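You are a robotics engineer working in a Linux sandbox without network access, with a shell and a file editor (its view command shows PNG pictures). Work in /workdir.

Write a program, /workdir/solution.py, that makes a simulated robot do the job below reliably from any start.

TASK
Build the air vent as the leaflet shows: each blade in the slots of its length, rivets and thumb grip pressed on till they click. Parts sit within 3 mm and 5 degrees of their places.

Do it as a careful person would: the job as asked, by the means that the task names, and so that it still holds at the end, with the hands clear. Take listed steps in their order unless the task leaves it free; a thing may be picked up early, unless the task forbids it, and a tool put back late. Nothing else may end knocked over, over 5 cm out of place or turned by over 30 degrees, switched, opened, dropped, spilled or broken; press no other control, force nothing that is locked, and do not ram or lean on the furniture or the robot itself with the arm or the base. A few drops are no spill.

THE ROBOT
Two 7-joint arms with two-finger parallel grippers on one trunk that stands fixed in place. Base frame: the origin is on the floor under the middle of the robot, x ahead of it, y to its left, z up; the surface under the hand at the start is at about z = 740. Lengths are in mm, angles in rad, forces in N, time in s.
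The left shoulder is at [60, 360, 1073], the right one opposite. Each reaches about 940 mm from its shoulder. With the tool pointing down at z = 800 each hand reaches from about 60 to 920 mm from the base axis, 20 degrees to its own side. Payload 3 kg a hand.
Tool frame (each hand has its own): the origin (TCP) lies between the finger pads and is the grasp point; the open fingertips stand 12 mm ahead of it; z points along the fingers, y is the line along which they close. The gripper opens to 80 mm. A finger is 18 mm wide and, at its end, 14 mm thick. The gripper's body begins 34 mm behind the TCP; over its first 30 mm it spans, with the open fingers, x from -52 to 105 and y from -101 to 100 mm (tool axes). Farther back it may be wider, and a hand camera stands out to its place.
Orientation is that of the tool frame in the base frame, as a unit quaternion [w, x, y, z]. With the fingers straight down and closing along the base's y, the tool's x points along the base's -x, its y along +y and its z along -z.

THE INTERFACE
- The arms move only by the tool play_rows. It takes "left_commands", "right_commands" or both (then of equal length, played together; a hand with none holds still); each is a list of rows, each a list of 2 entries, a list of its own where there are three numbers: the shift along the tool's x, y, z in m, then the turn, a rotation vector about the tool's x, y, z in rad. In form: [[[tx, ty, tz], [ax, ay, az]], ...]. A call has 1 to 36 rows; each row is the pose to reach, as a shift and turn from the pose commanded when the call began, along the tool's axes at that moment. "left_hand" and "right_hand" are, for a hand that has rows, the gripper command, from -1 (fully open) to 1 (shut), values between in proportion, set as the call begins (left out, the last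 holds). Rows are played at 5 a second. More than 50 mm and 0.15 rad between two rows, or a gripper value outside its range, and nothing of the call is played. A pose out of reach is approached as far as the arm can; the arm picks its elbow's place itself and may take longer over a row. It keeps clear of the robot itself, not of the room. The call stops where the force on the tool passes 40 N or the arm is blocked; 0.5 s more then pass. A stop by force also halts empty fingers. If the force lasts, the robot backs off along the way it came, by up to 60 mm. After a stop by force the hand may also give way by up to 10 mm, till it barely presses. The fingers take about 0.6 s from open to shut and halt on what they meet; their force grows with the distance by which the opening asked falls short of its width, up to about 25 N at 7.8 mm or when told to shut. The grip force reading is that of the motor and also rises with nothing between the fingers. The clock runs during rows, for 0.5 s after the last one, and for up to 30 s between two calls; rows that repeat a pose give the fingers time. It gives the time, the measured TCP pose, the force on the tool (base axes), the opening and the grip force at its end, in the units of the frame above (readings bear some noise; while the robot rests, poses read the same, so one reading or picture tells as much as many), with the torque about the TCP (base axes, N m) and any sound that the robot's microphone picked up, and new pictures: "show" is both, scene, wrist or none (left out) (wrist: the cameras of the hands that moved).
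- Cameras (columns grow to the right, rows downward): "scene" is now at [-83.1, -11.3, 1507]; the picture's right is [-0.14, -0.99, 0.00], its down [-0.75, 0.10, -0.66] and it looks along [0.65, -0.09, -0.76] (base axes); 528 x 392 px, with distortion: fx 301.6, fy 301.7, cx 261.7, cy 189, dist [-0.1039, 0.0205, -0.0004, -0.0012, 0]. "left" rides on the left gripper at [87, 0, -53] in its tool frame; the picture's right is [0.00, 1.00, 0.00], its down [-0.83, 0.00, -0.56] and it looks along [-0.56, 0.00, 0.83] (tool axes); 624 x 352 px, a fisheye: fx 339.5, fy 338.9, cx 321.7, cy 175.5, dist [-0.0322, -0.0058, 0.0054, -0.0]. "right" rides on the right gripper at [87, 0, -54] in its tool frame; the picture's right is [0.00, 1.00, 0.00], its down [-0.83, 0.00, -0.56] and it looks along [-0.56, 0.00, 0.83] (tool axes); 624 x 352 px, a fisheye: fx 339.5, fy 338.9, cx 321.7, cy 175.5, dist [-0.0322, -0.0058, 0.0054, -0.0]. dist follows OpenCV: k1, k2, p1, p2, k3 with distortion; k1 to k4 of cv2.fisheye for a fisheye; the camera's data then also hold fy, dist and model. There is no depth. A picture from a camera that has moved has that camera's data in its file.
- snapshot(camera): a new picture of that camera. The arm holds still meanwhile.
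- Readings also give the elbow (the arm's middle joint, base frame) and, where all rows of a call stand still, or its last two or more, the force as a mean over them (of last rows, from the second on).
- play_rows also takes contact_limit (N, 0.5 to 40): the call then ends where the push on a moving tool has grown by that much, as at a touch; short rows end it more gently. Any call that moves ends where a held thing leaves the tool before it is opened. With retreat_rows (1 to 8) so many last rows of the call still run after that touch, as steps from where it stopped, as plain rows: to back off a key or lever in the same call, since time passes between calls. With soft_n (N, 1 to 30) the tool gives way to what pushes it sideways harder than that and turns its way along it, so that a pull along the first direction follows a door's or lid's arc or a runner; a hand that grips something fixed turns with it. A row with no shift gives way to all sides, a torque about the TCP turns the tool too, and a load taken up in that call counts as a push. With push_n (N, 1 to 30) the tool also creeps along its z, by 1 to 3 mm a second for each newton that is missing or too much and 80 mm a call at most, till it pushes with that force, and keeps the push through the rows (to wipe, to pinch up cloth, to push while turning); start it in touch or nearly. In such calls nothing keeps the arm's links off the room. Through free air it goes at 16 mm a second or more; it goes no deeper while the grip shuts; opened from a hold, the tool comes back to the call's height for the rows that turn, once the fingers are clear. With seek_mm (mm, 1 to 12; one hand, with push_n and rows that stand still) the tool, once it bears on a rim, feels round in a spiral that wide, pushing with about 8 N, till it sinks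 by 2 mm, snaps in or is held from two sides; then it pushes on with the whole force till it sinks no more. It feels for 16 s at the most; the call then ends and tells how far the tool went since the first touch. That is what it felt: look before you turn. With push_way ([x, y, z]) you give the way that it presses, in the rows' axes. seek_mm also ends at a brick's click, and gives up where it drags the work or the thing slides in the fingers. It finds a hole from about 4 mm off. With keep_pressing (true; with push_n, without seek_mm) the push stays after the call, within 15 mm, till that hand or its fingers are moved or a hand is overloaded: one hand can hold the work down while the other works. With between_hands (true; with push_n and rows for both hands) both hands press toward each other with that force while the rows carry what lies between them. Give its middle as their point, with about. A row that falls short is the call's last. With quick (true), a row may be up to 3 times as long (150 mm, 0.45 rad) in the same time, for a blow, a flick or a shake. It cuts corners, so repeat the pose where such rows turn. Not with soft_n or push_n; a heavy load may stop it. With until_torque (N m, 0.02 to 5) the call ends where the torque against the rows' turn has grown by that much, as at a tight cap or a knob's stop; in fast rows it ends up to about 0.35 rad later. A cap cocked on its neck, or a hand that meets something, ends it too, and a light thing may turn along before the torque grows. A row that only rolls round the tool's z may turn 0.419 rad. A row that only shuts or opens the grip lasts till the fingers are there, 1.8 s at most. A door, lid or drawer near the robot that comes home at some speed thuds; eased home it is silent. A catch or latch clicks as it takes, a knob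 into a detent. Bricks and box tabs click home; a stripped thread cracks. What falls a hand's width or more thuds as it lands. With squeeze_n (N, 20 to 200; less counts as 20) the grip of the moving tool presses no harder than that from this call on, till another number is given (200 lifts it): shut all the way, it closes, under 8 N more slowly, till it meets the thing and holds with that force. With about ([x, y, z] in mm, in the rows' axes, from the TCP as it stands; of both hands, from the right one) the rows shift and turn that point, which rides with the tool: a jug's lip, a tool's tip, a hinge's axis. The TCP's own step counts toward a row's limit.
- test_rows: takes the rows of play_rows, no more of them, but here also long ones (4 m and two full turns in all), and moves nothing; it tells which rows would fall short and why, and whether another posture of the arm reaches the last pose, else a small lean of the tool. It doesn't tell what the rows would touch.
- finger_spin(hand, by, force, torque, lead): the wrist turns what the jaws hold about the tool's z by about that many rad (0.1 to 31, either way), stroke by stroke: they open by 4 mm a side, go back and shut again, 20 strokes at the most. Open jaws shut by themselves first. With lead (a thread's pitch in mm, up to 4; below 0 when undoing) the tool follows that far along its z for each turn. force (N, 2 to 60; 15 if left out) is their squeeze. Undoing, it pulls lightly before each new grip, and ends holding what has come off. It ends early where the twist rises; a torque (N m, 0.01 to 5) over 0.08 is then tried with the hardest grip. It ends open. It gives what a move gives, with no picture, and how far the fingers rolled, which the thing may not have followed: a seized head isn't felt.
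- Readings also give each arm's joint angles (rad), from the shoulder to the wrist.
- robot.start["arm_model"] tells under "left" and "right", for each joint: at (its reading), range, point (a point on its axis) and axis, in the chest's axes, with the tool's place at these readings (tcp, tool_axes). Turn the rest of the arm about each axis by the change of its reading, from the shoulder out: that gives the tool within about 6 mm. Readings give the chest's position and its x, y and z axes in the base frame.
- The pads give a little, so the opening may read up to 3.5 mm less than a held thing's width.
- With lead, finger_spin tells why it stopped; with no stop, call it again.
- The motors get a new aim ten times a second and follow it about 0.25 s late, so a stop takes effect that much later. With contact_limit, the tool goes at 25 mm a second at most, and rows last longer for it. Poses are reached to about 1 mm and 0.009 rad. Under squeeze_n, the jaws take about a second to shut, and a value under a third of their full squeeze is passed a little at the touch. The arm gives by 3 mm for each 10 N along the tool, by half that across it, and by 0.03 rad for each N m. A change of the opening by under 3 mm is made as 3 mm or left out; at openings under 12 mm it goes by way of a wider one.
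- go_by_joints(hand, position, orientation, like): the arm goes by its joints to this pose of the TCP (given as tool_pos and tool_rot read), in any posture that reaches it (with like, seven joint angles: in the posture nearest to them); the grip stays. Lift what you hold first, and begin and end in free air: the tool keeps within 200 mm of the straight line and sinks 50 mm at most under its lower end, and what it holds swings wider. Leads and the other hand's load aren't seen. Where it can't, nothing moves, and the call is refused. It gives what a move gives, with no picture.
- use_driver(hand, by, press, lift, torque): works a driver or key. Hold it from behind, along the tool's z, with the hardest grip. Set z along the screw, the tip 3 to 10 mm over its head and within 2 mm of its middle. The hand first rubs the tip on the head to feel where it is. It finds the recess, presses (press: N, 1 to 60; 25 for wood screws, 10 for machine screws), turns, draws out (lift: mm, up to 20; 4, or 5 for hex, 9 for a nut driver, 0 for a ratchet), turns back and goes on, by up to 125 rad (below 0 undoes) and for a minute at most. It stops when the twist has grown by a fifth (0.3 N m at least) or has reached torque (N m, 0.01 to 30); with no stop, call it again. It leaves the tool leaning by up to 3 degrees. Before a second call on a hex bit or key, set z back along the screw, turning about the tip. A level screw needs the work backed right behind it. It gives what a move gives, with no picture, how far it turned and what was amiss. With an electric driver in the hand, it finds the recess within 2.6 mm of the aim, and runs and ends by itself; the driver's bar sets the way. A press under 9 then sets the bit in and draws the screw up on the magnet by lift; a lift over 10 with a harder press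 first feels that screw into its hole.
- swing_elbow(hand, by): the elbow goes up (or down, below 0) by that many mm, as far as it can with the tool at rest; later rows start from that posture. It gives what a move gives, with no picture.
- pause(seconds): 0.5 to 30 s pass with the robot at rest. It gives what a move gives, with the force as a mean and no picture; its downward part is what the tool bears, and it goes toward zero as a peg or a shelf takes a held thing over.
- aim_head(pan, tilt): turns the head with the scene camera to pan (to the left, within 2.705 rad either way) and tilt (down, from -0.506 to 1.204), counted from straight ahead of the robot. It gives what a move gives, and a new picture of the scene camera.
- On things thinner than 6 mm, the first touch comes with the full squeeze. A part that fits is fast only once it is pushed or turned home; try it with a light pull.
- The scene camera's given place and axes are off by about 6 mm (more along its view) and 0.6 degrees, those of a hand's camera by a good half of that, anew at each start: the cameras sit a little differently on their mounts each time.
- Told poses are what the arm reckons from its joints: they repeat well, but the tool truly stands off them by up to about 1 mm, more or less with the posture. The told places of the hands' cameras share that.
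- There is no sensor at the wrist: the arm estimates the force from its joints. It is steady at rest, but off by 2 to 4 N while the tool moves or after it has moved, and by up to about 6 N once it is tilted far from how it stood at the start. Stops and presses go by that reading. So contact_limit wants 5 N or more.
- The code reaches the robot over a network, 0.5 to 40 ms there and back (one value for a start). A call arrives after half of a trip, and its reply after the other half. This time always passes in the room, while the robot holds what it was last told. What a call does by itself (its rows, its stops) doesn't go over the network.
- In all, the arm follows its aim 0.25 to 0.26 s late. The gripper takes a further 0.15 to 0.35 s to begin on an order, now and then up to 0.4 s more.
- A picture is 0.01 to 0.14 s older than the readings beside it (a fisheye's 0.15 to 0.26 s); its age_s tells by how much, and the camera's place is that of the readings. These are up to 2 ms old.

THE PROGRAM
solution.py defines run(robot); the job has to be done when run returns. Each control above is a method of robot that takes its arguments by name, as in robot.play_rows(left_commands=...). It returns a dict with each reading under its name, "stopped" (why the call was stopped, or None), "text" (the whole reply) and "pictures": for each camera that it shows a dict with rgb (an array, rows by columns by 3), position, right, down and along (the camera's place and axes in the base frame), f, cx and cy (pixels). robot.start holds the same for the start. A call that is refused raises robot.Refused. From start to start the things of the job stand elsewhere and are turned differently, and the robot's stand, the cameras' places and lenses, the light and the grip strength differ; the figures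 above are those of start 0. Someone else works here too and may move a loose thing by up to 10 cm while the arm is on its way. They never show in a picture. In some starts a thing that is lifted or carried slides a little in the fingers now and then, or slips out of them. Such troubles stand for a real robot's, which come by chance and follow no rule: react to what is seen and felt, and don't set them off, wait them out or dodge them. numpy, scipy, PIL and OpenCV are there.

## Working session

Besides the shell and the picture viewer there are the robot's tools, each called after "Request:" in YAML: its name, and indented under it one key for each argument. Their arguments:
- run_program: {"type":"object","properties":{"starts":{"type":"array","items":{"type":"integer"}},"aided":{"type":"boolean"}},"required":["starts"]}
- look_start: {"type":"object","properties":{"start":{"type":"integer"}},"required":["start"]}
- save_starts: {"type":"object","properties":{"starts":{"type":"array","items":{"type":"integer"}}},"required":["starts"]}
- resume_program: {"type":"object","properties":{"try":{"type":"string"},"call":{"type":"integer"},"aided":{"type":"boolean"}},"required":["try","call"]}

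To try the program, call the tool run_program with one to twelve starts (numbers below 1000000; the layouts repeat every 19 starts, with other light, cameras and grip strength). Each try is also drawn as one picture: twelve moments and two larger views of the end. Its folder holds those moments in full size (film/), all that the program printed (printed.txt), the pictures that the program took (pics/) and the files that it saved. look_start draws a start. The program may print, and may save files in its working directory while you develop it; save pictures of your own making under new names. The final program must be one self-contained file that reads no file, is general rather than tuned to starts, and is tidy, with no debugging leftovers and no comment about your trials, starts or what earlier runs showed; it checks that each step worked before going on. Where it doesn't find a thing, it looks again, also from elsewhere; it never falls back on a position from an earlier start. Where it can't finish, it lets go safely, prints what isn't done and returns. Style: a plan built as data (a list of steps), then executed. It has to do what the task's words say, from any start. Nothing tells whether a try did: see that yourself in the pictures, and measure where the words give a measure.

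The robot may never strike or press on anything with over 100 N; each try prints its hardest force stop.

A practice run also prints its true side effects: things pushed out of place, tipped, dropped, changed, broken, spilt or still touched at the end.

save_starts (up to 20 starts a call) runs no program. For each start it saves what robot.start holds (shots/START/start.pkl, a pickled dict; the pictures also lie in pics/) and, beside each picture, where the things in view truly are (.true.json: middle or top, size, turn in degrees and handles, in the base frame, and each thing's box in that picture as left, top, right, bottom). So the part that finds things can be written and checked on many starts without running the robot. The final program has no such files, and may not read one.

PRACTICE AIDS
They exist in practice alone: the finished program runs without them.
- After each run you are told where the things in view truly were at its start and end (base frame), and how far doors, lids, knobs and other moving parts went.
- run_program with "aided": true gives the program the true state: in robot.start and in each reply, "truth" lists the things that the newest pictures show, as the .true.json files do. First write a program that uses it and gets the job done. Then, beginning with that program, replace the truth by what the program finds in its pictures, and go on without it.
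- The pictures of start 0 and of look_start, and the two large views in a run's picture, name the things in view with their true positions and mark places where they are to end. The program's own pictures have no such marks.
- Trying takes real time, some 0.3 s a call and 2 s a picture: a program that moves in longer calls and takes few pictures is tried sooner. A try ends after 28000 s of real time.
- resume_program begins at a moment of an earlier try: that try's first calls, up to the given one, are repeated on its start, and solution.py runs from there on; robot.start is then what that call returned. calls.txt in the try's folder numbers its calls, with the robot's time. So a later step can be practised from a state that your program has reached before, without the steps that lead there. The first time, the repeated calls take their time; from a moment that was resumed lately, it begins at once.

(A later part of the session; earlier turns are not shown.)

```bash
cd /workdir && cat dev/src/10_geometry* dev/src/20_arm* dev/src/30_shapes*
```

```text
"""Builds the air vent: seven blades, two keeper rails, four push rivets and the thumb grip.

Lengths are in mm, angles in rad; a pose is a 4 x 4 matrix in the base frame.
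"""
import functools
import heapq
import itertools
from dataclasses import dataclass, field, replace

import cv2
import numpy as np
from scipy.optimize import linear_sum_assignment
from scipy.spatial.transform import Rotation

X, Y, Z = np.eye(3)
TABLE = 740.0


class Trouble(Exception):
    """A step did not work out; it may be tried again."""


# ---------------------------------------------------------------- poses

def pose(place=(0, 0, 0), axes=None):
    out = np.eye(4)
    out[:3, 3] = place
    if axes is not None:
        out[:3, :3] = axes
    return out


def many_poses(places, rotations):
    out = np.tile(np.eye(4), (len(places), 1, 1))
    out[:, :3, 3], out[:, :3, :3] = places, rotations.as_matrix()
    return out


def shift(x=0.0, y=0.0, z=0.0):
    return pose((x, y, z))


def turn(axis, angle=1.0):
    return pose(axes=Rotation.from_rotvec(np.asarray(axis, float) * angle).as_matrix())


def flat(x, y, z, yaw):
    return shift(x, y, z) @ turn(Z, yaw)


def inverse(t):
    return pose(-t[:3, :3].T @ t[:3, 3], t[:3, :3].T)


def carry(t, points):
    return np.asarray(points, float) @ t[:3, :3].T + t[:3, 3]


def nudge(step):
    """The pose for a shift and a rotation vector."""
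    return pose(step[:3], Rotation.from_rotvec(step[3:6]).as_matrix())


def step_between(a, b):
    """Shift and rotation vector from a to b, in a's axes."""
    d = inverse(a) @ b
    return np.r_[d[:3, 3], Rotation.from_matrix(d[:3, :3]).as_rotvec()]


def apart(a, b):
    """Distance and angle between two poses."""
    step = step_between(a, b)
    return np.linalg.norm(step[:3]), np.linalg.norm(step[3:])


def between(a, b, stride, swing):
    """Poses along the straight way from a to b, b included."""
    step = step_between(a, b)
    count = int(max(1, np.ceil(np.linalg.norm(step[:3]) / stride), np.ceil(np.linalg.norm(step[3:]) / swing)))
    return [a @ nudge(step * (k + 1) / count) for k in range(count)]


def nearest_on(a, b, t):
    """The pose on the straight way from a to b that lies nearest to t."""
    step = step_between(a, b)
    return a @ nudge(step * np.clip(step_between(a, t)[:3] @ step[:3] / (step[:3] @ step[:3] + 1e-9), 0, 1))


def lifted(t, height):
    return shift(z=height) @ t


def bulge(places):
    """How far the places stray from an even way between the first and the last."""
    return np.linalg.norm(places - np.linspace(places[0], places[-1], len(places)), axis=1).max()


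def heading(vector):
    return float(np.arctan2(vector[1], vector[0]))


def unit(vector):
    return vector / (np.linalg.norm(vector, axis=-1, keepdims=True) + 1e-12)


def squared_up(axes):
    u, _, vt = np.linalg.svd(axes)
    return u @ vt


# ---------------------------------------------------------------- clearance

class Blocks:
    """Rounded boxes: poses (..., n, 4, 4), half sizes (n, 3) and radii (n)."""

    def __init__(self, poses, halves, radii):
        self.poses, self.halves, self.radii = poses, halves, radii

    @staticmethod
    def of(*boxes):
        """Each box is (low corner, high corner) or (low corner, high corner, radius)."""
        low, high = (np.array([box[k] for box in boxes], float) for k in (0, 1))
        radii = np.array([box[2] if len(box) > 2 else 0.0 for box in boxes])
        return Blocks(np.array([pose(p) for p in (low + high) / 2]), np.abs(high - low) / 2, radii)

    @staticmethod
    def join(groups):
        lead = np.broadcast_shapes(*(g.poses.shape[:-3] for g in groups))
        poses = [np.broadcast_to(g.poses, lead + g.poses.shape[-3:]) for g in groups]
        return Blocks(np.concatenate(poses, axis=-3), np.vstack([g.halves for g in groups]),
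                      np.concatenate([g.radii for g in groups]))

    def at(self, t):
        return Blocks(np.asarray(t)[..., None, :, :] @ self.poses, self.halves, self.radii)

    def grown(self, margin):
        return Blocks(self.poses, self.halves, self.radii + margin)

    def corners(self):
        signs = np.array(list(itertools.product((-1, 1), repeat=3)))
        return np.array([carry(t, signs * (half + radius)) for t, half, radius in zip(self.poses, self.halves, self.radii)])

    def gap(self, other, limit=30.0):
        """The least distance to the other blocks (below 0: they overlap), told up to limit."""
        lead = np.broadcast_shapes(self.poses.shape[:-3], other.poses.shape[:-3])
        a, b = (np.broadcast_to(g.poses, lead + g.poses.shape[-3:]).reshape(-1, len(g.radii), 4, 4)
                for g in (self, other))
        offset = b[:, None, :, :3, 3] - a[:, :, None, :3, 3]
        inside = np.abs(np.einsum('nijk,njkl->nijl', offset, b[..., :3, :3])) - other.halves
        rough = (np.linalg.norm(np.maximum(inside, 0), axis=-1) - other.radii
                 - (np.linalg.norm(self.halves, axis=1) + self.radii)[:, None])
        n, i, j = np.nonzero(rough < limit)
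        axes_a, axes_b, offset = a[n, i, :3, :3].swapaxes(1, 2), b[n, j, :3, :3].swapaxes(1, 2), offset[n, i, j]
        crossed = np.cross(axes_a[:, :, None], axes_b[:, None, :]).reshape(-1, 9, 3)
        ways = unit(np.concatenate([axes_a, axes_b, crossed, offset[:, None]], axis=1))
        spread = (np.abs(ways @ axes_a.swapaxes(1, 2)) @ self.halves[i, :, None]
                  + np.abs(ways @ axes_b.swapaxes(1, 2)) @ other.halves[j, :, None])
        gaps = (np.abs(ways @ offset[..., None]) - spread)[..., 0]
        gaps[np.linalg.norm(ways, axis=-1) < 0.5] = -np.inf
        least = np.full(len(a), float(limit))
        np.minimum.at(least, n, gaps.max(axis=1) - self.radii[i] - other.radii[j])
        return least.reshape(lead)

    def hide(self, eye, points, slack=0.3):
        """Which points lie behind these blocks as seen from the place eye."""
        axes, offsets = self.poses[:, :3, :3], eye - self.poses[:, :3, 3]
        halves = self.halves + self.radii[:, None]
        rays = unit(points - eye)
        nearest = -rays @ offsets.T
        n, m = np.nonzero((offsets ** 2).sum(axis=1) - np.maximum(nearest, 0) ** 2 < (halves ** 2).sum(axis=1))
        start = np.einsum('mk,mkl->ml', offsets, axes)[m]
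        way = np.einsum('nk,nkl->nl', rays[n], axes[m]) + 1e-12
        first, second = (-halves[m] - start) / way, (halves[m] - start) / way
        enter, leave = np.minimum(first, second).max(axis=1), np.maximum(first, second).min(axis=1)
        hidden = np.zeros(len(points), bool)
        hidden[n[(enter < leave) & (leave > 0) & (enter < np.linalg.norm(points[n] - eye, axis=1) - slack)]] = True
        return hidden


# ---------------------------------------------------------------- the arms

FINGERTIP = 12.4
POINTING_DOWN = turn(Y, np.pi)
CAMERA_MOUNT = pose((86.6, 0, -53.4), squared_up(np.array([[0, -.8264, -.563], [1, 0, 0], [0, -.563, .8264]])))
HAND_BODY = Blocks.join([
    Blocks.of(((-16, -95, -60), (16, 95, -40), 6), ((-20, -92, -92), (20, 92, -60), 11),
              ((-53, -20, -86), (-25, 20, -46)), ((0, 0, -175), (0, 0, -140), 48),
              ((20, -8, -102), (80, 8, -70))),
    Blocks.of(((-15, -15, -28), (15, 15, 1))).at(CAMERA_MOUNT)])
EASY_POSTURE = np.array([0.0, 0.0, 0.25, 2.0, 0.0, 0.9, -0.8])
POSTURE_WEIGHTS = np.array([0.15, 0.15, 1.0, 0.1, 0.25, 0.1, 0.05])


@functools.lru_cache(maxsize=200)
def finger_blocks(opening):
    half = opening / 2
    return Blocks.of(*[box for s in (-1, 1) for box in (
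        ((-6, s * half, 9), (6, s * (half + 14), FINGERTIP)),
        ((-9.5, s * half, -5), (9.5, s * (half + 14), 9.5)),
        ((-10, s * (half + 8), -13), (10, s * (half + 20), -5)),
        ((-10.5, s * (half + 8), -36), (10.5, s * (half + 27), -13)))])


def hand_blocks(opening):
    return Blocks.join([finger_blocks(opening), HAND_BODY])


def tool_pose(place, yaw, pitch=0.0):
    """The fingers point down; at yaw 0 the camera looks ahead, and more pitch raises its view."""
    return pose(place) @ turn(Z, yaw) @ turn(Y, -pitch) @ POINTING_DOWN


def viewing_pose(target, distance, yaw, pitch=0.0):
    """The tool pose that has target in the middle of the hand camera's picture."""
    tool = tool_pose((0, 0, 0), yaw, pitch)
    return pose(np.asarray(target, float) - carry(tool @ CAMERA_MOUNT, distance * Z)) @ tool


class Arm:
    """Kinematics of one arm; every method takes many postures or poses at once."""

    def __init__(self, model, chest):
        self.rest = np.array(model['at'])
        self.low, self.high = np.array(model['range']).T
        self.points = carry(chest, model['point'])
        self.axes = unit(np.array(model['axis']) @ chest[:3, :3].T)
        self.tool = chest @ pose(model['tcp'], squared_up(np.array(model['tool_axes']).T))
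        self.shoulder = self.points[0]

    def chain(self, q):
        """Tool poses, and the joints' points and axes, for the postures q (n, 7)."""
        t = np.tile(np.eye(4), (len(q), 1, 1))
        points, axes = np.empty((2, len(q), 7, 3))
        for k, (point, axis) in enumerate(zip(self.points, self.axes)):
            points[:, k] = t[:, :3, :3] @ point + t[:, :3, 3]
            axes[:, k] = t[:, :3, :3] @ axis
            angle = (q[:, k] - self.rest[k])[:, None, None]
            skew = np.cross(np.eye(3), axis)
            joint = np.tile(np.eye(4), (len(q), 1, 1))
            joint[:, :3, :3] += np.sin(angle) * skew + (1 - np.cos(angle)) * (skew @ skew)
            joint[:, :3, 3] = point - joint[:, :3, :3] @ point
            t = t @ joint
        return t @ self.tool, points, axes

    def follow(self, goals, q, ease=0.0, rounds=8):
        """Postures that reach the goals from q, and which of them do; ease draws them to an easy posture."""
        q = np.array(q, float)
        for k in range(rounds + 1):
            tools, points, axes = self.chain(q)
            error = np.hstack([(goals[:, :3, 3] - tools[:, :3, 3]) / 400, Rotation.from_matrix(
                goals[:, :3, :3] @ tools[:, :3, :3].swapaxes(1, 2)).as_rotvec()])
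            if k == rounds:
                break
            jacobian = np.concatenate([np.cross(axes, tools[:, None, :3, 3] - points) / 400, axes], axis=2)
            solver = jacobian @ np.linalg.inv(jacobian.swapaxes(1, 2) @ jacobian + 2e-4 * np.eye(6))
            wish = (EASY_POSTURE - q) * POSTURE_WEIGHTS
            wish += 3 * (np.maximum(self.low + 0.5 - q, 0) - np.maximum(q - self.high + 0.5, 0))
            wish *= ease if k < rounds - 4 else 0.0
            move = wish + (solver @ (error - np.einsum('nk,nkl->nl', wish, jacobian))[..., None])[..., 0]
            move *= np.minimum(1, 0.4 / (np.abs(move).max(axis=1, keepdims=True) + 1e-9))
            q = np.clip(q + move, self.low, self.high)
        return q, np.linalg.norm(error, axis=1) < 0.003

    def solve(self, goals):
        """Easy postures for the goals, with their room to spare (rad; below 0: out of reach)."""
        goals = np.asarray(goals)
        q = np.tile(EASY_POSTURE, (len(goals), 1))
        q[:, 0] = self.rest[0] + self.axes[0, 2] * (
            np.arctan2(*(goals[:, 1::-1, 3] - self.shoulder[1::-1]).T) - heading(self.tool[:3, 3] - self.shoulder))
        q[:, 2] = 0
        tools, _, axes = self.chain(q)
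        twist = Rotation.from_matrix(goals[:, :3, :3] @ tools[:, :3, :3].swapaxes(1, 2)).as_quat()
        roll = 2 * np.arctan2((twist[:, :3] * axes[:, 6]).sum(axis=1), twist[:, 3])
        q[:, 6] = np.clip(q[:, 6] + (roll + np.pi) % (2 * np.pi) - np.pi, self.low[6], self.high[6])
        q, reached = self.follow(goals, q, ease=0.5, rounds=26)
        return q, np.where(reached, self.room(q), -1.0)

    def room(self, q):
        """How far the postures are from a joint's end or a stretched elbow."""
        return np.minimum(np.minimum(q - self.low, self.high - q).min(axis=1), q[:, 3] - 0.55)

    def links(self, q):
        """Blocks round the upper arm, forearm and wrist."""
        tools, points, axes = self.chain(q)
        ends = [(points[:, 1], points[:, 3], 75), (points[:, 3], points[:, 5], 70),
                (points[:, 5] - 55 * axes[:, 5], points[:, 5] + 55 * axes[:, 5], 52)]
        back = unit(points[:, 6] - tools[:, :3, 3])
        ends.append((points[:, 6] + 70 * back, points[:, 6] + 145 * back, 50))
        poses = np.tile(np.eye(4), (len(q), len(ends), 1, 1))
        for k, (a, b, _) in enumerate(ends):
            along = unit(b - a)
            across = unit(np.cross(along, [0.31, 0.57, 0.76]))
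            poses[:, k, :3] = np.stack([along, across, np.cross(along, across), (a + b) / 2], axis=-1)
        halves = np.array([[np.linalg.norm(b[0] - a[0]) / 2, 0, 0] for a, b, _ in ends])
        return Blocks(poses, halves, np.array([radius for _, _, radius in ends], float))


# ---------------------------------------------------------------- outlines

@dataclass
class Outline:
    """Points on a thing's edges, each with its direction and the normals of the two faces that meet there."""
    points: np.ndarray
    along: np.ndarray
    faces: np.ndarray
    sharp: np.ndarray
    bright: np.ndarray

    @staticmethod
    def edge(a, b, first, second, sharp=True, bright=False, step=2.0, trim=0.9):
        """An edge that is not sharp shows only as a silhouette; bright: the first face is the lighter side."""
        a, b = np.array(a, float), np.array(b, float)
        length = np.linalg.norm(b - a)
        count = max(1, round((length - 2 * trim) / step))
        spots = length / 2 + ((np.arange(count) + 0.5) / count - 0.5) * max(length - 2 * trim, 0)
        along = np.tile(unit(b - a), (count, 1))
        return Outline(a + spots[:, None] * along, along, np.tile(unit(np.array([first, second], float)), (count, 1, 1)),
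                       np.full(count, sharp), np.full(count, bright))

    @staticmethod
    def join(pieces):
        return Outline(*(np.concatenate(column) for column in zip(*(vars(piece).values() for piece in pieces))))

    @staticmethod
    def rim(corners, z, up=1, **style):
        """The border of a level face; its corners run anticlockwise, or clockwise round an opening."""
        return Outline.join([Outline.edge((*a, z), (*b, z), up * Z, (b[1] - a[1], a[0] - b[0], 0), **style)
                             for a, b in zip(corners, [*corners[1:], corners[0]])])

    @staticmethod
    def hole(x, y, z, radius, up=1):
        corners = [(x + radius * np.cos(a), y - radius * np.sin(a)) for a in np.arange(12) * np.pi / 6]
        return Outline.rim(corners, z, up, bright=True)

    @staticmethod
    def prism(corners, low, high, step=2.0):
        pieces = [Outline.rim(corners, high, step=step), Outline.rim(corners, low, -1, step=step)]
        for before, corner, after in zip(*(np.roll(corners, k, axis=0) for k in (1, 0, -1))):
            first, second = (np.cross((*way, 0), Z) for way in (corner - before, after - corner))
            if np.cross(first, second)[2] > 0:
                pieces.append(Outline.edge((*corner, low), (*corner, high), first, second, step=min(step, (high - low) / 8)))
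        return Outline.join(pieces)

    @staticmethod
    def bevel(x, y, z, size):
        """The silhouettes of a bevelled top face at the height z."""
        pieces = []
        for k, (out, side) in enumerate(((x, y), (y, x)) * 2):
            for inset, first in ((0, X), (size, Z)):
                a, b = ((out - inset, s * (side - inset), z - size + inset) for s in (-1, 1))
                pieces.append(Outline.edge(a, b, first, X + Z, False, step=1).at(turn(Z, k * np.pi / 2)))
        return Outline.join(pieces)

    @staticmethod
    def lathe(profile, sides=32):
        """A turned part; the profile lists (radius, z) from the bottom up."""
        normals = unit(np.array([(b[1] - a[1], 0, a[0] - b[0]) for a, b in itertools.pairwise(profile)]))
        half = turn(Z, np.pi / sides)[:3, :3]
        pieces = []
        for (r, z), (r2, z2), normal, following in zip(profile, profile[1:], normals, [*normals[1:], None]):
            if z2 > z:
                pieces.append(Outline.edge((r, 0, z), (r2, 0, z2), half.T @ normal, half @ normal, False, step=1, trim=0.5))
            if following is not None and np.cross(following, normal)[1] > 0:
                pieces.append(Outline.edge((r2, -0.1, z2), (r2, 0.1, z2), normal, following, normal @ following < 0.3))
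        return Outline.join([Outline.join(pieces).at(turn(Z, 2 * np.pi * k / sides)) for k in range(sides)])

    def at(self, t):
        axes = t[:3, :3].T
        return Outline(carry(t, self.points), self.along @ axes, self.faces @ axes, self.sharp, self.bright)

    def bevelled(self, size):
        """The outline with its points in the middles of bevels of that size."""
        return Outline(self.points - size / 2 * self.faces.sum(axis=1), self.along, self.faces, self.sharp, self.bright)

    def only(self, keep):
        return Outline(*(column[keep] for column in vars(self).values()))

    def turned_to(self, eyes):
        """Which points show from the places eyes (..., 3), leaving aside what may hide them."""
        facing = np.einsum('...nk,nfk->...nf', unit(eyes[..., None, :] - self.points), self.faces)
        silhouette = (facing[..., 0] > 0) != (facing[..., 1] > 0)
        crease = self.sharp & (facing.min(axis=-1) > 0.17)
        return np.where(self.bright, facing[..., 0] > 0.05, silhouette | crease)

    def outward(self):
        """The way out of the first face across the edge."""
        first, second = self.faces[:, 0], self.faces[:, 1]
        return unit(second - first * (first * second).sum(axis=1, keepdims=True))


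def finger_outline(opening):
    """The edges of the dark pads and of the metal behind them, as the hand's own camera sees them."""
    pieces = []
    for s in (-1, 1):
        inner, joint, outer = (s * (opening / 2 + depth) for depth in (1.0, 9.02, 13.9))
        front, root, tip = 9.6, -5.4, 8.33
        pieces += [Outline.edge((front, joint, root), (front, joint, tip), X, -s * Y, bright=True, step=1, trim=1.5),
                   Outline.edge((front, joint, root), (-front, joint, root), -Z, -s * Y, bright=True, step=1, trim=2),
                   Outline.edge((front, inner, tip), (front, joint, tip), X, Z, step=1),
                   Outline.edge((9.92, joint, tip), (9.92, outer, tip), X, Z, step=1),
                   Outline.edge((9.92, outer, root), (9.92, outer, tip), X, s * Y, step=1, trim=1.5),
                   Outline.edge((-front, inner, root), (-front, joint, root), -Z, -X, step=1, trim=1.5)]
    return Outline.join(pieces)
```

```bash
cd /workdir && cat dev/src/35_kinds* 
```

```text
# ---------------------------------------------------------------- the things

@dataclass(eq=False)
class Grasp:
    """A tool pose in a thing's frame, the thing's width there, and how much wider the fingers open for it."""
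    tool: np.ndarray
    width: float
    spare: float
    cost: float = 0.0


@dataclass(eq=False)
class Kind:
    """A sort of thing: x runs along it and z points up once it is built in.

    rests are the ways that it can lie on the table, the usual one first; twins turn it into itself.
    """
    name: str
    colour: str
    blocks: Blocks
    outline: Outline
    rests: list
    grasps: list = field(default_factory=list)
    twins: list = field(default_factory=lambda: [np.eye(4), HALF_TURN])

    @property
    def size(self):
        return float(np.abs(self.blocks.corners()).max())

    @property
    def slender(self):
        return self.size > 5 * np.abs(self.blocks.corners()[..., 1:]).max()


@dataclass(eq=False)
class Thing:
    """local is its pose on its base: another thing, a hand, or None for the table. sure: it was seen from close by."""
    kind: Kind
    local: np.ndarray
    base: object = None
    sure: bool = False
    clicked: bool = False

    @property
    def pose(self):
        return self.local if self.base is None else self.base.pose @ self.local

    @property
    def blocks(self):
        return self.kind.blocks.at(self.pose)

    def put(self, place, base):
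        self.local, self.base = place if base is None else inverse(base.pose) @ place, base

    def least_turned(self, place):
        """Of the poses in which the thing looks as it does at that place, the one turned least from its own."""
        return min((place @ twin for twin in self.kind.twins), key=lambda twin: apart(twin, self.pose)[1])


TAPER = 0.2
SLOT_ROWS = (60, 40, 20, 0, -20, -40, -60)
RACK_ROWS = (-78, -52, -26, 0, 26, 52, 78)
ON_SIDE, UPSIDE_DOWN, HALF_TURN = turn(X, np.pi / 2), turn(X, np.pi), turn(Z, np.pi)
TILTS = (0, -0.2, 0.2, -0.42, 0.42)
STEEP_TILTS = (*TILTS, -0.62, 0.62, -0.8, 0.8)


def resting(height, tip=np.eye(4)):
    return shift(z=TABLE + height) @ tip


def oblong(x, y):
    return np.array([(x, -y), (x, y), (-x, y), (-x, -y)], float)


def mirrored(half):
    """A closed profile from its right half, listed from the bottom up."""
    return np.array([*half, *((-x, y) for x, y in reversed(half))], float)


def column(radius, low, high):
    across, wide = radius * np.cos(np.pi / 8), radius * np.sin(np.pi / 8)
    slab = Blocks.of(((-across, -wide, low), (across, wide, high)))
    return Blocks.join([slab.at(turn(Z, k * np.pi / 4)) for k in range(4)])


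def pinches(faces, width, bite, spare, offsets=(0,), tilts=TILTS, cost=0.0):
    """Grasps that reach bite deep past a face (a pose with z out of it and y across it); the first offset is best."""
    return [Grasp(face @ tool_pose((offset, 0, 4 + 8.4 * np.cos(tilt) + 5.5 * abs(np.sin(tilt)) - bite), 0, tilt),
                  width, spare, cost + abs(offset - offsets[0]) / 50 + 2 * abs(tilt))
            for face in faces for offset in offsets for tilt in tilts]


def both_ways(face):
    return [face, face @ HALF_TURN]


def blade_length(row):
    return round(161 + 2 * TAPER * row)


def on_side_bar(side, y, z=0.0):
    """A pose on the middle line of one of the frame's two slotted bars, with x along the bar."""
    return flat(side * (81 + TAPER * y), y, z, np.arctan2(1, side * TAPER))


def frame_kind():
    def trapezium(x, y):
        return mirrored([(x - TAPER * y, -y), (x + TAPER * y, y)])

    slots = [(x + TAPER * row, row + y) for row in SLOT_ROWS[::-1]
             for x, y in ((71.54, -2.3), (81.1, -2.3), (81.1, 2.3), (72.46, 2.3))]
    opening = mirrored([(72 - 76 * TAPER, -76), *slots, (72 + 76 * TAPER, 76)])[::-1]
    outline = Outline.join([Outline.rim(opening, 0, bright=True, trim=1.5, step=2.5),
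                            Outline.rim(trapezium(90.2, 83.1), 0, bright=True, trim=3, step=3),
                            Outline.rim(trapezium(96.3, 89.4), -12.2, bright=True, trim=3, step=3),
                            *(Outline.hole(*on_side_bar(s, y)[:2, 3], 0, 2.87) for s in (-1, 1) for y in (-74, 74))])
    bar = Blocks.of(((-83, -8.8, -14), (83, 8.8, 0)), ((-88, -15, -14), (88, 15, -12.3)))
    ends = Blocks.of(((-105, 76, -14), (105, 83, 0)), ((-73, -83, -14), (73, -76, 0)))
    pins = [Blocks.of(((-2, -2, 0), (2, 2, 6))).at(on_side_bar(s, y)) for s in (-1, 1) for y in (-30, 30)]
    blocks = Blocks.join([bar.at(on_side_bar(-1, 0)), bar.at(on_side_bar(1, 0)), ends, *pins])
    grasps = [*pinches([*both_ways(shift(y=79.5)), *both_ways(shift(y=-79.5))], 7, 8, 8, tilts=(0,)),
              *pinches([*both_ways(on_side_bar(-1, 10)), *both_ways(on_side_bar(1, 10))], 17.8, 8, 8, tilts=(0,))]
    return Kind('frame', 'pale', blocks, outline, [resting(14)], grasps, [np.eye(4)])


def blade_kind(row):
    silver = row == 0
    end = blade_length(row) / 2
    body = end - 11
    nub = [(17.5, 10), (17.5, 13), (13.5, 13), (13.5, 10)] if silver else []
    profile = mirrored([(body - 1.2, -10), (body, -8.8), (body, -5.5), (end, -5.5), (end, 1.5), (body, 1.5), (body, 8.8),
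                        (body - 1.2, 10), *nub])
    boxes = [((-body, -2, -10), (body, 2, 10)), ((-end, -2, -5.5), (end, 2, 1.5))]
    boxes += [((s * 13.5, -2, 10), (s * 17.5, 2, 13)) for s in (-1, 1) if silver]
    grasps = [*pinches([shift(z=10)], 4, 7.3, 8, (min(68 - end, 0), 20, 35 - end, end - 35)),
              *pinches([shift(z=10)], 4, 7.3, 3.1, (min(68 - end, 0), 20), (0,), cost=3),
              *pinches(both_ways(ON_SIDE @ shift(z=2)), 20, 3.2, 10, (-42, 42), (0, -0.2), cost=1)]
    outline = Outline.prism(profile, -2, 2, step=1.5).at(ON_SIDE)
    across = np.abs(outline.along[:, 1]) > 0.5
    outline = Outline.join([outline.only(across), outline.only(~across).bevelled(0.6)])
    return Kind(f'{"silver" if silver else "black"} {blade_length(row)} mm blade', 'pale' if silver else 'black',
                Blocks.of(*boxes), outline, [resting(2, ON_SIDE), resting(10)], grasps)


def rail_kind():
    holes = [Outline.hole(x, 0, up * 4.5, 3.0, up) for x in (-75.5, -30.6, 30.6, 75.5) for up in (-1, 1)]
    grasps = [*pinches([shift(z=4.5)], 16, 4.3, 10, (0, -25, 25, -50, 50)),
              *pinches([ON_SIDE @ shift(z=8)], 9, 8, 10, (-45, 45), (0, -0.2), cost=1)]
    return Kind('keeper rail', 'pale', Blocks.of(((-83, -8, -4.5), (83, 8, 4.5))),
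                Outline.join([Outline.prism(oblong(83, 8), -4.5, 4.5), *holes]), [resting(4.5), resting(8, ON_SIDE)],
                grasps, [np.eye(4), HALF_TURN, UPSIDE_DOWN, UPSIDE_DOWN @ HALF_TURN])


def rivet_kind():
    profile = [(0, -19), (1.3, -19), (2.7, -16.6), (2.7, -5), (6.5, -5), (6.5, 3.4), (5.1, 5), (0, 5)]
    grasps = [*pinches([shift(z=5)], 13, 7.8, 8),
              *pinches(both_ways(shift(z=-15.3) @ turn(Y, np.pi / 2) @ shift(z=2.7)), 5.4, 7.5, 12, tilts=(0,)),
              *pinches([shift(z=-15.3) @ turn(Y, np.pi / 2) @ shift(z=2.7) @ HALF_TURN], 5.4, 7.5, 12, (-2,), (-0.3, 0.3)),
              *pinches(both_ways(turn(Y, np.pi / 2) @ shift(z=6.5)), 13, 11.3, 10, tilts=STEEP_TILTS, cost=0.5),
              *pinches(both_ways(shift(z=-7) @ ON_SIDE @ shift(z=6.5)), 24, 11.3, 10, tilts=STEEP_TILTS, cost=1),
              *pinches([shift(z=-7) @ ON_SIDE @ shift(z=6.5)], 24, 11.3, 10, (-5, 5), (0,), cost=1.5),
              *pinches([UPSIDE_DOWN @ shift(z=19)], 5.4, 11, 10, tilts=(0,))]
    return Kind('rivet', 'pale', Blocks.join([column(6.5, -5, 5), column(2.7, -18, -5)]), Outline.lathe(profile),
                [resting(6.5, ON_SIDE), resting(5, UPSIDE_DOWN)], grasps, [turn(Z, k * np.pi / 12) for k in range(24)])


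def grip_kind():
    profile = mirrored([(2.2, -1), (2.2, -7), (3.2, -8), (6.5, -8), (6.5, 6.8)])
    sides = Outline.prism(profile, -13, 13, step=1).at(turn(Z, np.pi / 2) @ ON_SIDE)
    outline = Outline.join([sides.only(sides.points[:, 2] < 6.7), Outline.bevel(13, 6.5, 8, 1.2)])
    blocks = Blocks.of(((-13, -6.5, -1), (13, 6.5, 6.8)), ((-11.8, -5.3, 6.8), (11.8, 5.3, 8)),
                       *(((-13, s * 2.4, -8), (13, s * 6.5, -1)) for s in (-1, 1)))
    across = turn(Z, np.pi / 2)
    grasps = [*pinches([shift(z=8)], 13, 7.3, 8),
              *pinches(both_ways(ON_SIDE @ shift(z=6.5) @ across), 26, 10, 12, tilts=STEEP_TILTS),
              *pinches(both_ways(ON_SIDE @ shift(z=6.5)), 16, 10, 10, tilts=STEEP_TILTS, cost=0.5),
              *pinches([UPSIDE_DOWN @ shift(z=8) @ across], 26, 10, 12, tilts=(0,)),
              *pinches(both_ways(turn(Y, np.pi / 2) @ shift(z=13)), 13, 10, 10, tilts=(0,), cost=1)]
    rests = [resting(6.5, ON_SIDE), resting(8), resting(8, UPSIDE_DOWN), resting(13, turn(Y, np.pi / 2))]
    return Kind('thumb grip', 'red', blocks, outline, rests, grasps)


def rack_kind():
    combs = [((s * 39, -88, 8), (s * 51, 88, 16)) for s in (-1, 1)]
    by_blades = [grasp for row in RACK_ROWS
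                 for grasp in pinches([shift(0, row, 28)], 4, 7.3, 8, tilts=(0,), cost=abs(row) / 80)]
    return Kind('blade rack', 'wood', Blocks.of(((-60, -93, 0), (60, 93, 8)), *combs),
                Outline.prism(oblong(60, 93), 0, 8), [resting(0)], by_blades)


def stand_kind():
    return Kind('rivet stand', 'wood', Blocks.of(((-72, -20, 0), (72, 20, 20))), Outline.prism(oblong(72, 20), 0, 20),
                [resting(0)])


def leaflet_kind():
    lean = turn(Y, -np.pi / 3)
    sheet = Outline.rim(oblong(149.7, 208.2) + (149.7, 0), 0, bright=True, step=5, trim=5).at(lean)
    blocks = Blocks.join([Blocks.of(((0, -210, -8), (302, 210, 0))).at(lean),
                          Blocks.of(((0, -212, -9), (185, 212, -2)))])
    return Kind('leaflet', 'pale', blocks, sheet, [resting(8.8)])


FRAME, RAIL, RIVET, GRIP = frame_kind(), rail_kind(), rivet_kind(), grip_kind()
RACK, STAND, LEAFLET = rack_kind(), stand_kind(), leaflet_kind()
BLADES = {row: blade_kind(row) for row in SLOT_ROWS}
```

```bash
cd /workdir && cat dev/src/40_sight*
```

```text
# ---------------------------------------------------------------- seeing

FREE, FIRM = 1e3, 1e-4
TABLE_COLOUR = np.array([26, 42, 34], np.float32)
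COLOURS = ('table', 'pale', 'wood', 'red', 'black')


def ramp(value, low, high):
    return np.clip((value - low) / (high - low), 0, 1)


class Guess:
    """A pose and how far it may be off: along and about the axes that it is given in."""

    def __init__(self, value, spread=(FIRM,) * 6):
        self.pose = self.prior = value
        self.spread = np.array(spread, float)

    def move(self, step):
        self.pose = pose(self.pose[:3, 3] + step[:3], Rotation.from_rotvec(step[3:]).as_matrix() @ self.pose[:3, :3])

    def offset(self):
        return np.r_[self.pose[:3, 3] - self.prior[:3, 3],
                     Rotation.from_matrix(self.pose[:3, :3] @ self.prior[:3, :3].T).as_rotvec()]


def placed(chain):
    return functools.reduce(np.matmul, (guess.pose for guess in chain), np.eye(4))


class View:
    """A picture of a hand's camera, with the tool pose that it was taken from and the blocks that ride in it."""

    def __init__(self, picture, tool, mount, screens):
        self.rgb = np.asarray(picture['rgb'])
        self.smooth = cv2.GaussianBlur(self.rgb.astype(np.float32), (0, 0), 0.65)
        self.focal = np.array([picture['f'], picture['fy']])
        self.middle = np.array([picture['cx'], picture['cy']])
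        self.bend = np.r_[1, picture['dist']][::-1]
        self.tool = Guess(tool, (0.4, 0.4, 0.4, 0.0015, 0.0015, 0.0015))
        self.chain = (self.tool, mount)
        self.screens = screens

    @property
    def camera(self):
        return placed(self.chain)

    def pixels(self, points):
        local = carry(inverse(self.camera), points)
        radius = np.hypot(local[..., 0], local[..., 1]) + 1e-9
        angle = np.minimum(np.arctan2(radius, local[..., 2]), 1.3)
        return local[..., :2] * (angle * np.polyval(self.bend, angle ** 2) / radius)[..., None] * self.focal + self.middle

    def holds(self, pixels, border=4):
        return np.all((pixels > border) & (pixels < np.array(self.rgb.shape[1::-1]) - 1 - border), axis=-1)

    def sample(self, image, pixels):
        grid = pixels.astype(np.float32).reshape(len(pixels), -1, 2)
        values = cv2.remap(image, grid, None, cv2.INTER_LINEAR, borderMode=cv2.BORDER_REPLICATE)
        return values.reshape(*pixels.shape[:-1], -1)

    def across(self, points, along, outward):
        """The pixels of edge points, and the edges' outward normals in the picture."""
        pixels = self.pixels(points)
        normals = unit(self.pixels(points + 0.1 * along) - pixels)[..., ::-1] * (-1, 1)
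        side = ((self.pixels(points + 0.1 * outward) - pixels) * normals).sum(axis=-1, keepdims=True)
        return pixels, np.where(side < 0, -normals, normals)

    def slopes(self):
        """The picture's gradients along columns and rows, as shares of its brightness."""
        soft = cv2.GaussianBlur(self.smooth, (0, 0), 0.9)
        level = soft.mean(axis=2, keepdims=True) + 20
        return [np.ascontiguousarray(np.gradient(soft, axis=axis) / level) for axis in (1, 0)]

    def colours(self):
        """How much each pixel looks like each of the COLOURS, judged against the green of the table."""
        r, g, b = self.smooth.transpose(2, 0, 1)
        green = (g > 1.25 * r) & (g > b) & (g < 110) & (g > 12)
        even = self.smooth * (TABLE_COLOUR / np.median(self.smooth[green], axis=0) if green.any() else 1)
        near = [cv2.resize(cv2.GaussianBlur(image.astype(np.float32)[::4, ::4], (0, 0), 7), green.shape[::-1])
                for image in (even[..., 1] * green / TABLE_COLOUR[1], green)]
        r, g, b = even.transpose(2, 0, 1) * (near[1] + 0.02) / (near[0] + 0.02) + 1
        warmth, greenness = (r - b) / (r + b), (g - r) / (g + r)
        return np.stack([ramp(greenness, 0.03, 0.09) * ramp(g, 110, 85) * ramp(g, 16, 24) * ramp(g - b, -8, -2),
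                         ramp(np.minimum(r, b), 46, 70) * ramp(np.abs(warmth), 0.24, 0.16),
                         ramp(warmth, 0.14, 0.28) * ramp(r / g, 1.8, 1.55) * ramp(r, 22, 36),
                         ramp(r / g, 1.5, 1.8) * ramp(r, 22, 40),
                         np.maximum(ramp(g, 32, 22), ramp(greenness, 0.13, 0.06) * ramp(g, 80, 60)) * ramp(warmth, 0.3, 0.2)],
                        axis=-1).astype(np.float32)


class Sighting:
    """An outline in a view; chain places it, blocks are its own body and screens the other things in the way."""

    def __init__(self, view, outline, chain, blocks=None, screens=()):
        self.view, self.outline, self.chain, self.blocks, self.screens = view, outline, chain, blocks, list(screens)
        self.shown = self.found = self.marks = self.normals = self.strong = None

    def showing(self, own=True):
        """The part of the outline that the camera should see."""
        here, eye = placed(self.chain), self.view.camera[:3, 3]
        outline = self.outline.only(self.view.holds(self.view.pixels(carry(here, self.outline.points))))
        if own:
            outline = outline.only(outline.turned_to(carry(inverse(here), eye)))
        for screens in self.screens + ([self.blocks.grown(-0.45).at(here)] if own and self.blocks else []):
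            outline = outline.only(~screens.hide(eye, carry(here, outline.points)))
        return outline

    def measure(self, reach):
        """Finds each point's edge in the picture, within reach pixels."""
        self.shown = self.showing()
        if not len(self.shown.points):
            self.found = self.strong = np.zeros(0, bool)
            self.marks = self.normals = np.zeros((0, 2))
            return
        outline = self.shown.at(placed(self.chain))
        pixels, self.normals = self.view.across(outline.points, outline.along, outline.outward())
        spots = np.arange(-reach - 1, reach + 1.01, 0.25)
        grid = pixels[:, None] + spots[:, None] * self.normals[:, None]
        sideways = self.normals[:, None, ::-1] * (-1, 1)
        colours = np.mean([self.view.sample(self.view.smooth, grid + k * sideways) for k in (-1.2, 0, 1.2)], axis=0)
        fall, spots = colours[:, :-4] - colours[:, 4:], spots[2:-2]
        steep = np.where(outline.bright[:, None], fall.mean(axis=2), np.sqrt((fall ** 2).mean(axis=2)))
        share = steep / (colours[:, 2:-2].mean(axis=2) + 20)
        peaks = (steep[:, 1:-1] >= steep[:, :-2]) & (steep[:, 1:-1] > steep[:, 2:]) & (share[:, 1:-1] > 0.045)
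        worth = peaks * np.tanh(share[:, 1:-1] / 0.15) * np.exp(-0.5 * (spots[1:-1] / reach) ** 2)
        best, rows = worth.argmax(axis=1) + 1, np.arange(len(pixels))
        before, top, after = (steep[rows, best + k] for k in (-1, 0, 1))
        spot = spots[best] + 0.25 * np.clip(0.5 * (before - after) / (before - 2 * top + after - 1e-9), -1, 1)
        self.found, self.marks = worth.max(axis=1) > 0, pixels + spot[:, None] * self.normals
        self.strong = ramp(share[rows, best], 0.03, 0.09)

    def misses(self):
        points = carry(placed(self.chain), self.shown.points[self.found])
        return ((self.view.pixels(points) - self.marks[self.found]) * self.normals[self.found]).sum(axis=1)

    def borne_out(self):
        """How many of the points lie on clear edges of the picture."""
        distance = np.linalg.norm(carry(placed(self.chain), self.shown.points[self.found]) - self.view.camera[:3, 3], axis=1)
        return (self.strong[self.found] * (np.abs(self.misses()) < 0.8 + 70 / distance)).sum()

    def slopes(self, free):
        """How the misses change with each of the free guesses."""
        points = carry(placed(self.chain), self.shown.points[self.found])
        pixels = self.view.pixels(points)
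        pull = np.stack([((self.view.pixels(points + 0.01 * axis) - pixels) * self.normals[self.found]).sum(axis=1)
                         for axis in (X, Y, Z)], axis=1) / 0.01
        slopes = np.zeros((len(points), len(free), 6))
        for sign, chain in ((1, self.chain), (-1, self.view.chain)):
            for k, guess in enumerate(chain):
                if guess in free:
                    axes, middle = placed(chain[:k])[:3, :3], placed(chain[:k + 1])[:3, 3]
                    slopes[:, free.index(guess)] += sign * np.hstack([pull @ axes, np.cross(points - middle, pull) @ axes])
        return slopes.reshape(len(points), 6 * len(free))

    def agreement(self, poses):
        """How well the picture's edges bear out each of these poses of the chain's last guess."""
        poses = placed(self.chain[:-1]) @ poses
        rolls = np.ptp(poses[:, :3, :3], axis=0).max() > 0.5
        outline = self.showing(own=not rolls)
        outline = outline.only(np.random.default_rng(0).permutation(len(outline.points))[:700 if rolls else 220])
        if len(outline.points) < 8:
            return np.zeros(len(poses))
        scores = []
        for batch in np.array_split(poses, len(poses) // 500 + 1):
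            axes, middles = batch[:, :3, :3], batch[:, None, :3, 3]
            pixels, normals = self.view.across(outline.points @ axes.swapaxes(1, 2) + middles,
                                               outline.along @ axes.swapaxes(1, 2), outline.outward() @ axes.swapaxes(1, 2))
            rise = sum(self.view.sample(slope, pixels) * normals[..., k, None] for k, slope in enumerate(self.view.slopes))
            share = np.where(outline.bright, -rise.mean(axis=2), np.sqrt((rise ** 2).mean(axis=2)))
            shows = outline.turned_to(((self.view.camera[:3, 3] - middles) @ axes)[:, 0]) if rolls else np.ones(share.shape)
            scores.append((np.tanh(share / 0.15) * shows * self.view.holds(pixels)).sum(axis=1) / (shows.sum(axis=1) + 5))
        return np.concatenate(scores)


def tally(sightings):
    """How many points of the outlines lie on edges of the pictures, and how many should."""
    return sum(s.borne_out() for s in sightings), sum(len(s.found) for s in sightings)


def support(sightings):
    """The share of the outlines that lies on edges of the pictures."""
    borne_out, shown = tally(sightings)
    return borne_out / max(shown, 12)


def merit(sightings):
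    """Points of the outlines that lie on edges of the pictures, less those that do not."""
    borne_out, shown = tally(sightings)
    return 2 * borne_out - shown


def fit(sightings, free, reaches=(3.5, 2.5, 1.5, 1.5)):
    """Moves the free guesses till the outlines lie on the pictures' edges."""
    trust = np.concatenate([guess.spread for guess in free]) ** -2.0
    for reach in reaches:
        for sighting in sightings:
            sighting.measure(reach)
        for _ in range(3):
            misses = np.concatenate([sighting.misses() for sighting in sightings])
            slopes = np.vstack([sighting.slopes(free) for sighting in sightings])
            weighted = slopes.T / (1 + (misses / (0.35 * reach)) ** 2)
            offsets = np.concatenate([guess.offset() for guess in free])
            steps = np.linalg.solve(weighted @ slopes + np.diag(trust), -weighted @ misses - trust * offsets)
            for guess, step in zip(free, steps.reshape(-1, 6)):
                guess.move(step)


def spots(reach, step):
    return np.arange(-np.floor(reach / step), np.floor(reach / step) + 1) * step


def scan(sightings, guess, *ranges):
    """Moves the guess to the best of a grid of steps, with one range of values for each of its six ways."""
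    steps = np.stack(np.meshgrid(*ranges, indexing='ij'), axis=-1).reshape(-1, 6).astype(float)
    poses = many_poses(guess.pose[:3, 3] + steps[:, :3],
                       Rotation.from_rotvec(steps[:, 3:]) * Rotation.from_matrix(guess.pose[:3, :3]))
    scores = np.mean([sighting.agreement(poses) for sighting in sightings], axis=0)
    scores -= 0.004 * ((steps / (np.abs(steps).max(axis=0) + FIRM)) ** 2).sum(axis=1)
    guess.pose = poses[scores.argmax()]
    return scores.max()


def search(sightings, guess, *ranges):
    """Fits the guess where it is, unless a scan of the ranges finds a place that the pictures bear out far better."""
    start = guess.pose
    scan(sightings, guess, *ranges)
    guess.prior = found = guess.pose
    fit(sightings, [guess])
    there, guess.prior, guess.pose = tally(sightings), start, start
    fit(sightings, [guess])
    here = tally(sightings)
    if there[0] - here[0] > 0.12 * max(there[1], here[1]):
        guess.prior = guess.pose = found
        fit(sightings, [guess])
        guess.prior = guess.pose


def fit_ends(sightings, guess, reach):
    """Moves the guess at a long thing lengthwise if its ends show clearly better somewhere else within reach."""
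    ends = [Sighting(one.view, one.outline.only(np.abs(one.outline.along[:, 0]) < 0.5), one.chain, one.blocks, one.screens)
            for one in sightings]
    steps = spots(reach, 0.5)
    poses = guess.pose @ np.array([shift(x) for x in steps])
    scores = np.mean([end.agreement(poses) for end in ends], axis=0)
    if scores.max() > 1.3 * scores[np.abs(steps) < 1.6].max() + 0.04:
        guess.pose = guess.prior = poses[scores.argmax()]
        fit(sightings, [guess])


def strange_edges(view, known):
    """The picture's edges that the known blocks don't make; each pixel has the cosine and sine of twice its slope."""
    across, down = view.slopes
    edges = ((across + 1j * down) ** 2).mean(axis=2)
    edges *= np.tanh(np.sqrt(np.abs(edges)) / 0.06) ** 2 / (np.abs(edges) + 1e-9)
    boxes = Outline.join([Outline.prism(oblong(x, y), -z, z).at(t) for t, (x, y, z) in zip(known.poses, known.halves)])
    strange = np.ones(edges.shape, np.uint8)
    for pixel in view.pixels(Sighting(view, boxes, (), known).showing().points):
        cv2.circle(strange, np.round(pixel).astype(int).tolist(), 3, 0, -1)
    return np.float32(np.dstack([edges.real * strange, edges.imag * strange]))


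def likeness(view, edges, outline, poses):
    """How well the outline runs along the view's strange edges in each of the poses."""
    axes, middles = poses[:, :3, :3], poses[:, None, :3, 3]
    points = outline.points @ axes.swapaxes(1, 2) + middles
    pixels = view.pixels(points)
    right, down = unit(view.pixels(points + 0.1 * outline.along @ axes.swapaxes(1, 2)) - pixels).transpose(2, 0, 1)
    cosine, sine = view.sample(edges, pixels).transpose(2, 0, 1)
    match = np.sqrt(np.maximum(cosine * (down ** 2 - right ** 2) - 2 * sine * right * down, 0))
    shows = outline.turned_to(((view.camera[:3, 3] - middles) @ axes)[:, 0])
    return (match * shows * view.holds(pixels)).sum(axis=1) / (shows.sum(axis=1) + 5)


def hunt(kind, views, known, middle, reach, dice):
    """The likeliest pose, at any slant, of a thing on or among the known blocks: a swarm of poses closes in on it."""
    edges = [strange_edges(view, known) for view in views]
    outline = kind.outline.only(dice.permutation(len(kind.outline.points))[:110 if kind.slender else 250])
    steps = dice.uniform(-1, 1, (12000, 6)) * (reach, reach, 16, np.pi, 0.2 if kind.slender else np.pi / 2, np.pi)
    poses = many_poses(steps[:, :3] + (*middle[:2], TABLE + 18), Rotation.from_euler('ZYX', steps[:, 3:]))
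    spread = np.array([2, 0.6, 0.6, 0.08, 0.8 / kind.size, 0.8 / kind.size])
    for blur in (6, 4.5, 3.5, 2.5, 1.8, 1.2, 0.8):
        scores = np.mean([likeness(view, cv2.GaussianBlur(image, (0, 0), blur), outline, poses)
                          for view, image in zip(views, edges)], axis=0)
        order = np.argsort(-scores)[:500]
        off_ground = np.clip(np.abs(kind.blocks.at(poses[order]).gap(known, 10)) - blur, 0, 5)
        best = poses[order[np.argsort(0.015 * off_ground - scores[order])[:150]]]
        steps = blur * spread * dice.normal(size=(15 * len(best), 6))
        poses = np.vstack([best, np.repeat(best, 15, axis=0) @ many_poses(steps[:, :3], Rotation.from_rotvec(steps[:, 3:]))])
    return best[0]


class Plan:
    """The table from above between two corners, pieced together from views; rows run along x."""

    def __init__(self, views, low, high, cell=2.5, screens=None):
        self.low, self.cell = np.array(low[:2], float), cell
        lines = [np.arange(a, b, cell) for a, b in zip(self.low, high)]
        self.points = np.stack(np.meshgrid(*lines, [TABLE + 7], indexing='ij'), axis=-1)[:, :, 0]
        best = np.zeros(self.points.shape[:2])
        self.colours = np.zeros((*best.shape, len(COLOURS)), np.float32)
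        coarse = self.points[::2, ::2]
        for view in views:
            eye, pixels = view.camera[:3, 3], view.pixels(self.points)
            blocks = Blocks.join([view.screens.grown(3), screens] if screens else [view.screens.grown(3)])
            hidden = np.float32(blocks.hide(eye, coarse.reshape(-1, 3))).reshape(coarse.shape[:2])
            merit = view.holds(pixels) * (cv2.resize(hidden, best.shape[::-1]) == 0) / np.linalg.norm(self.points - eye, axis=-1)
            self.colours[merit > best] = view.sample(view.colours, pixels)[merit > best]
            best = np.maximum(best, merit)
        self.open = best > 0

    def footprint(self, blocks, low, shape):
        image = np.zeros(shape, np.uint8)
        for corners in blocks.corners():
            cells = np.round((corners[:, 1::-1] - low[::-1]) / self.cell * 16).astype(np.int32)
            cv2.fillConvexPoly(image, cv2.convexHull(cells), 1, shift=4)
        return image > 0

    def cover(self, blocks):
        self.open &= ~self.footprint(blocks, self.low, self.open.shape)

    def layer(self, colour):
        return self.colours[..., COLOURS.index(colour)] * self.open

    def match(self, colour, inside, around, yaws):
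        """The best place for a shape of that colour with none of it around: its score (up to 1) and pose."""
        layer = self.layer(colour)
        if colour == 'wood':
            layer = cv2.morphologyEx(layer, cv2.MORPH_CLOSE, np.ones((round(18 / self.cell) | 1,) * 2))
        layer = np.where(self.open, layer, 0.1).astype(np.float32)
        half = int(np.linalg.norm(Blocks.join([inside, around]).corners()[..., :2], axis=-1).max() / self.cell) + 1
        best = (-1.0, np.eye(4))
        for yaw in yaws:
            core, near, ring = (self.footprint(blocks.at(turn(Z, yaw)), np.full(2, -half * self.cell), (2 * half + 1,) * 2)
                                for blocks in (inside, inside.grown(3), around))
            ring &= ~near
            scores = cv2.filter2D(layer, -1, np.float32(core / core.sum() - 1.5 * ring / ring.sum()),
                                  borderType=cv2.BORDER_CONSTANT)
            cell = np.unravel_index(scores.argmax(), scores.shape)
            best = max(best, (scores[cell], flat(*self.points[cell][:2], 0, yaw)), key=lambda entry: entry[0])
        return best

    def find(self, kind, rest):
        """The best place for such a thing that lies so."""
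        blocks = kind.blocks.at(rest)
        yaws = np.linspace(0, 2 * np.pi, int(max(24, kind.size)), endpoint=False)
        score, place = self.match(kind.colour, blocks, blocks.grown(9), yaws if kind in (FRAME, RIVET) else yaws[yaws < np.pi])
        return score, place @ rest

    def table_ends(self):
        """The low and high corner of what shows as table."""
        table = self.layer('table') > 0.5
        xs, ys = self.points[table.sum(axis=1) * self.cell > 90, 0, 0], self.points[0, table.sum(axis=0) * self.cell > 90, 1]
        return np.array([xs[0], ys[0]]), np.array([xs[-1], ys[-1]])

    def clutter(self, area=9000, height=45):
        """Blocks round the large patches that are neither table nor covered."""
        patches = cv2.morphologyEx(np.uint8(self.open & (self.layer('table') < 0.5)), cv2.MORPH_OPEN, np.ones((3, 3)))
        count, labels, stats, _ = cv2.connectedComponentsWithStats(patches)
        found = [self.points[labels == k] for k in range(1, count) if stats[k, cv2.CC_STAT_AREA] * self.cell ** 2 > area]
        return [Blocks.of(((*p.min(axis=0)[:2], TABLE), (*p.max(axis=0)[:2], TABLE + height), 4)) for p in found]
```

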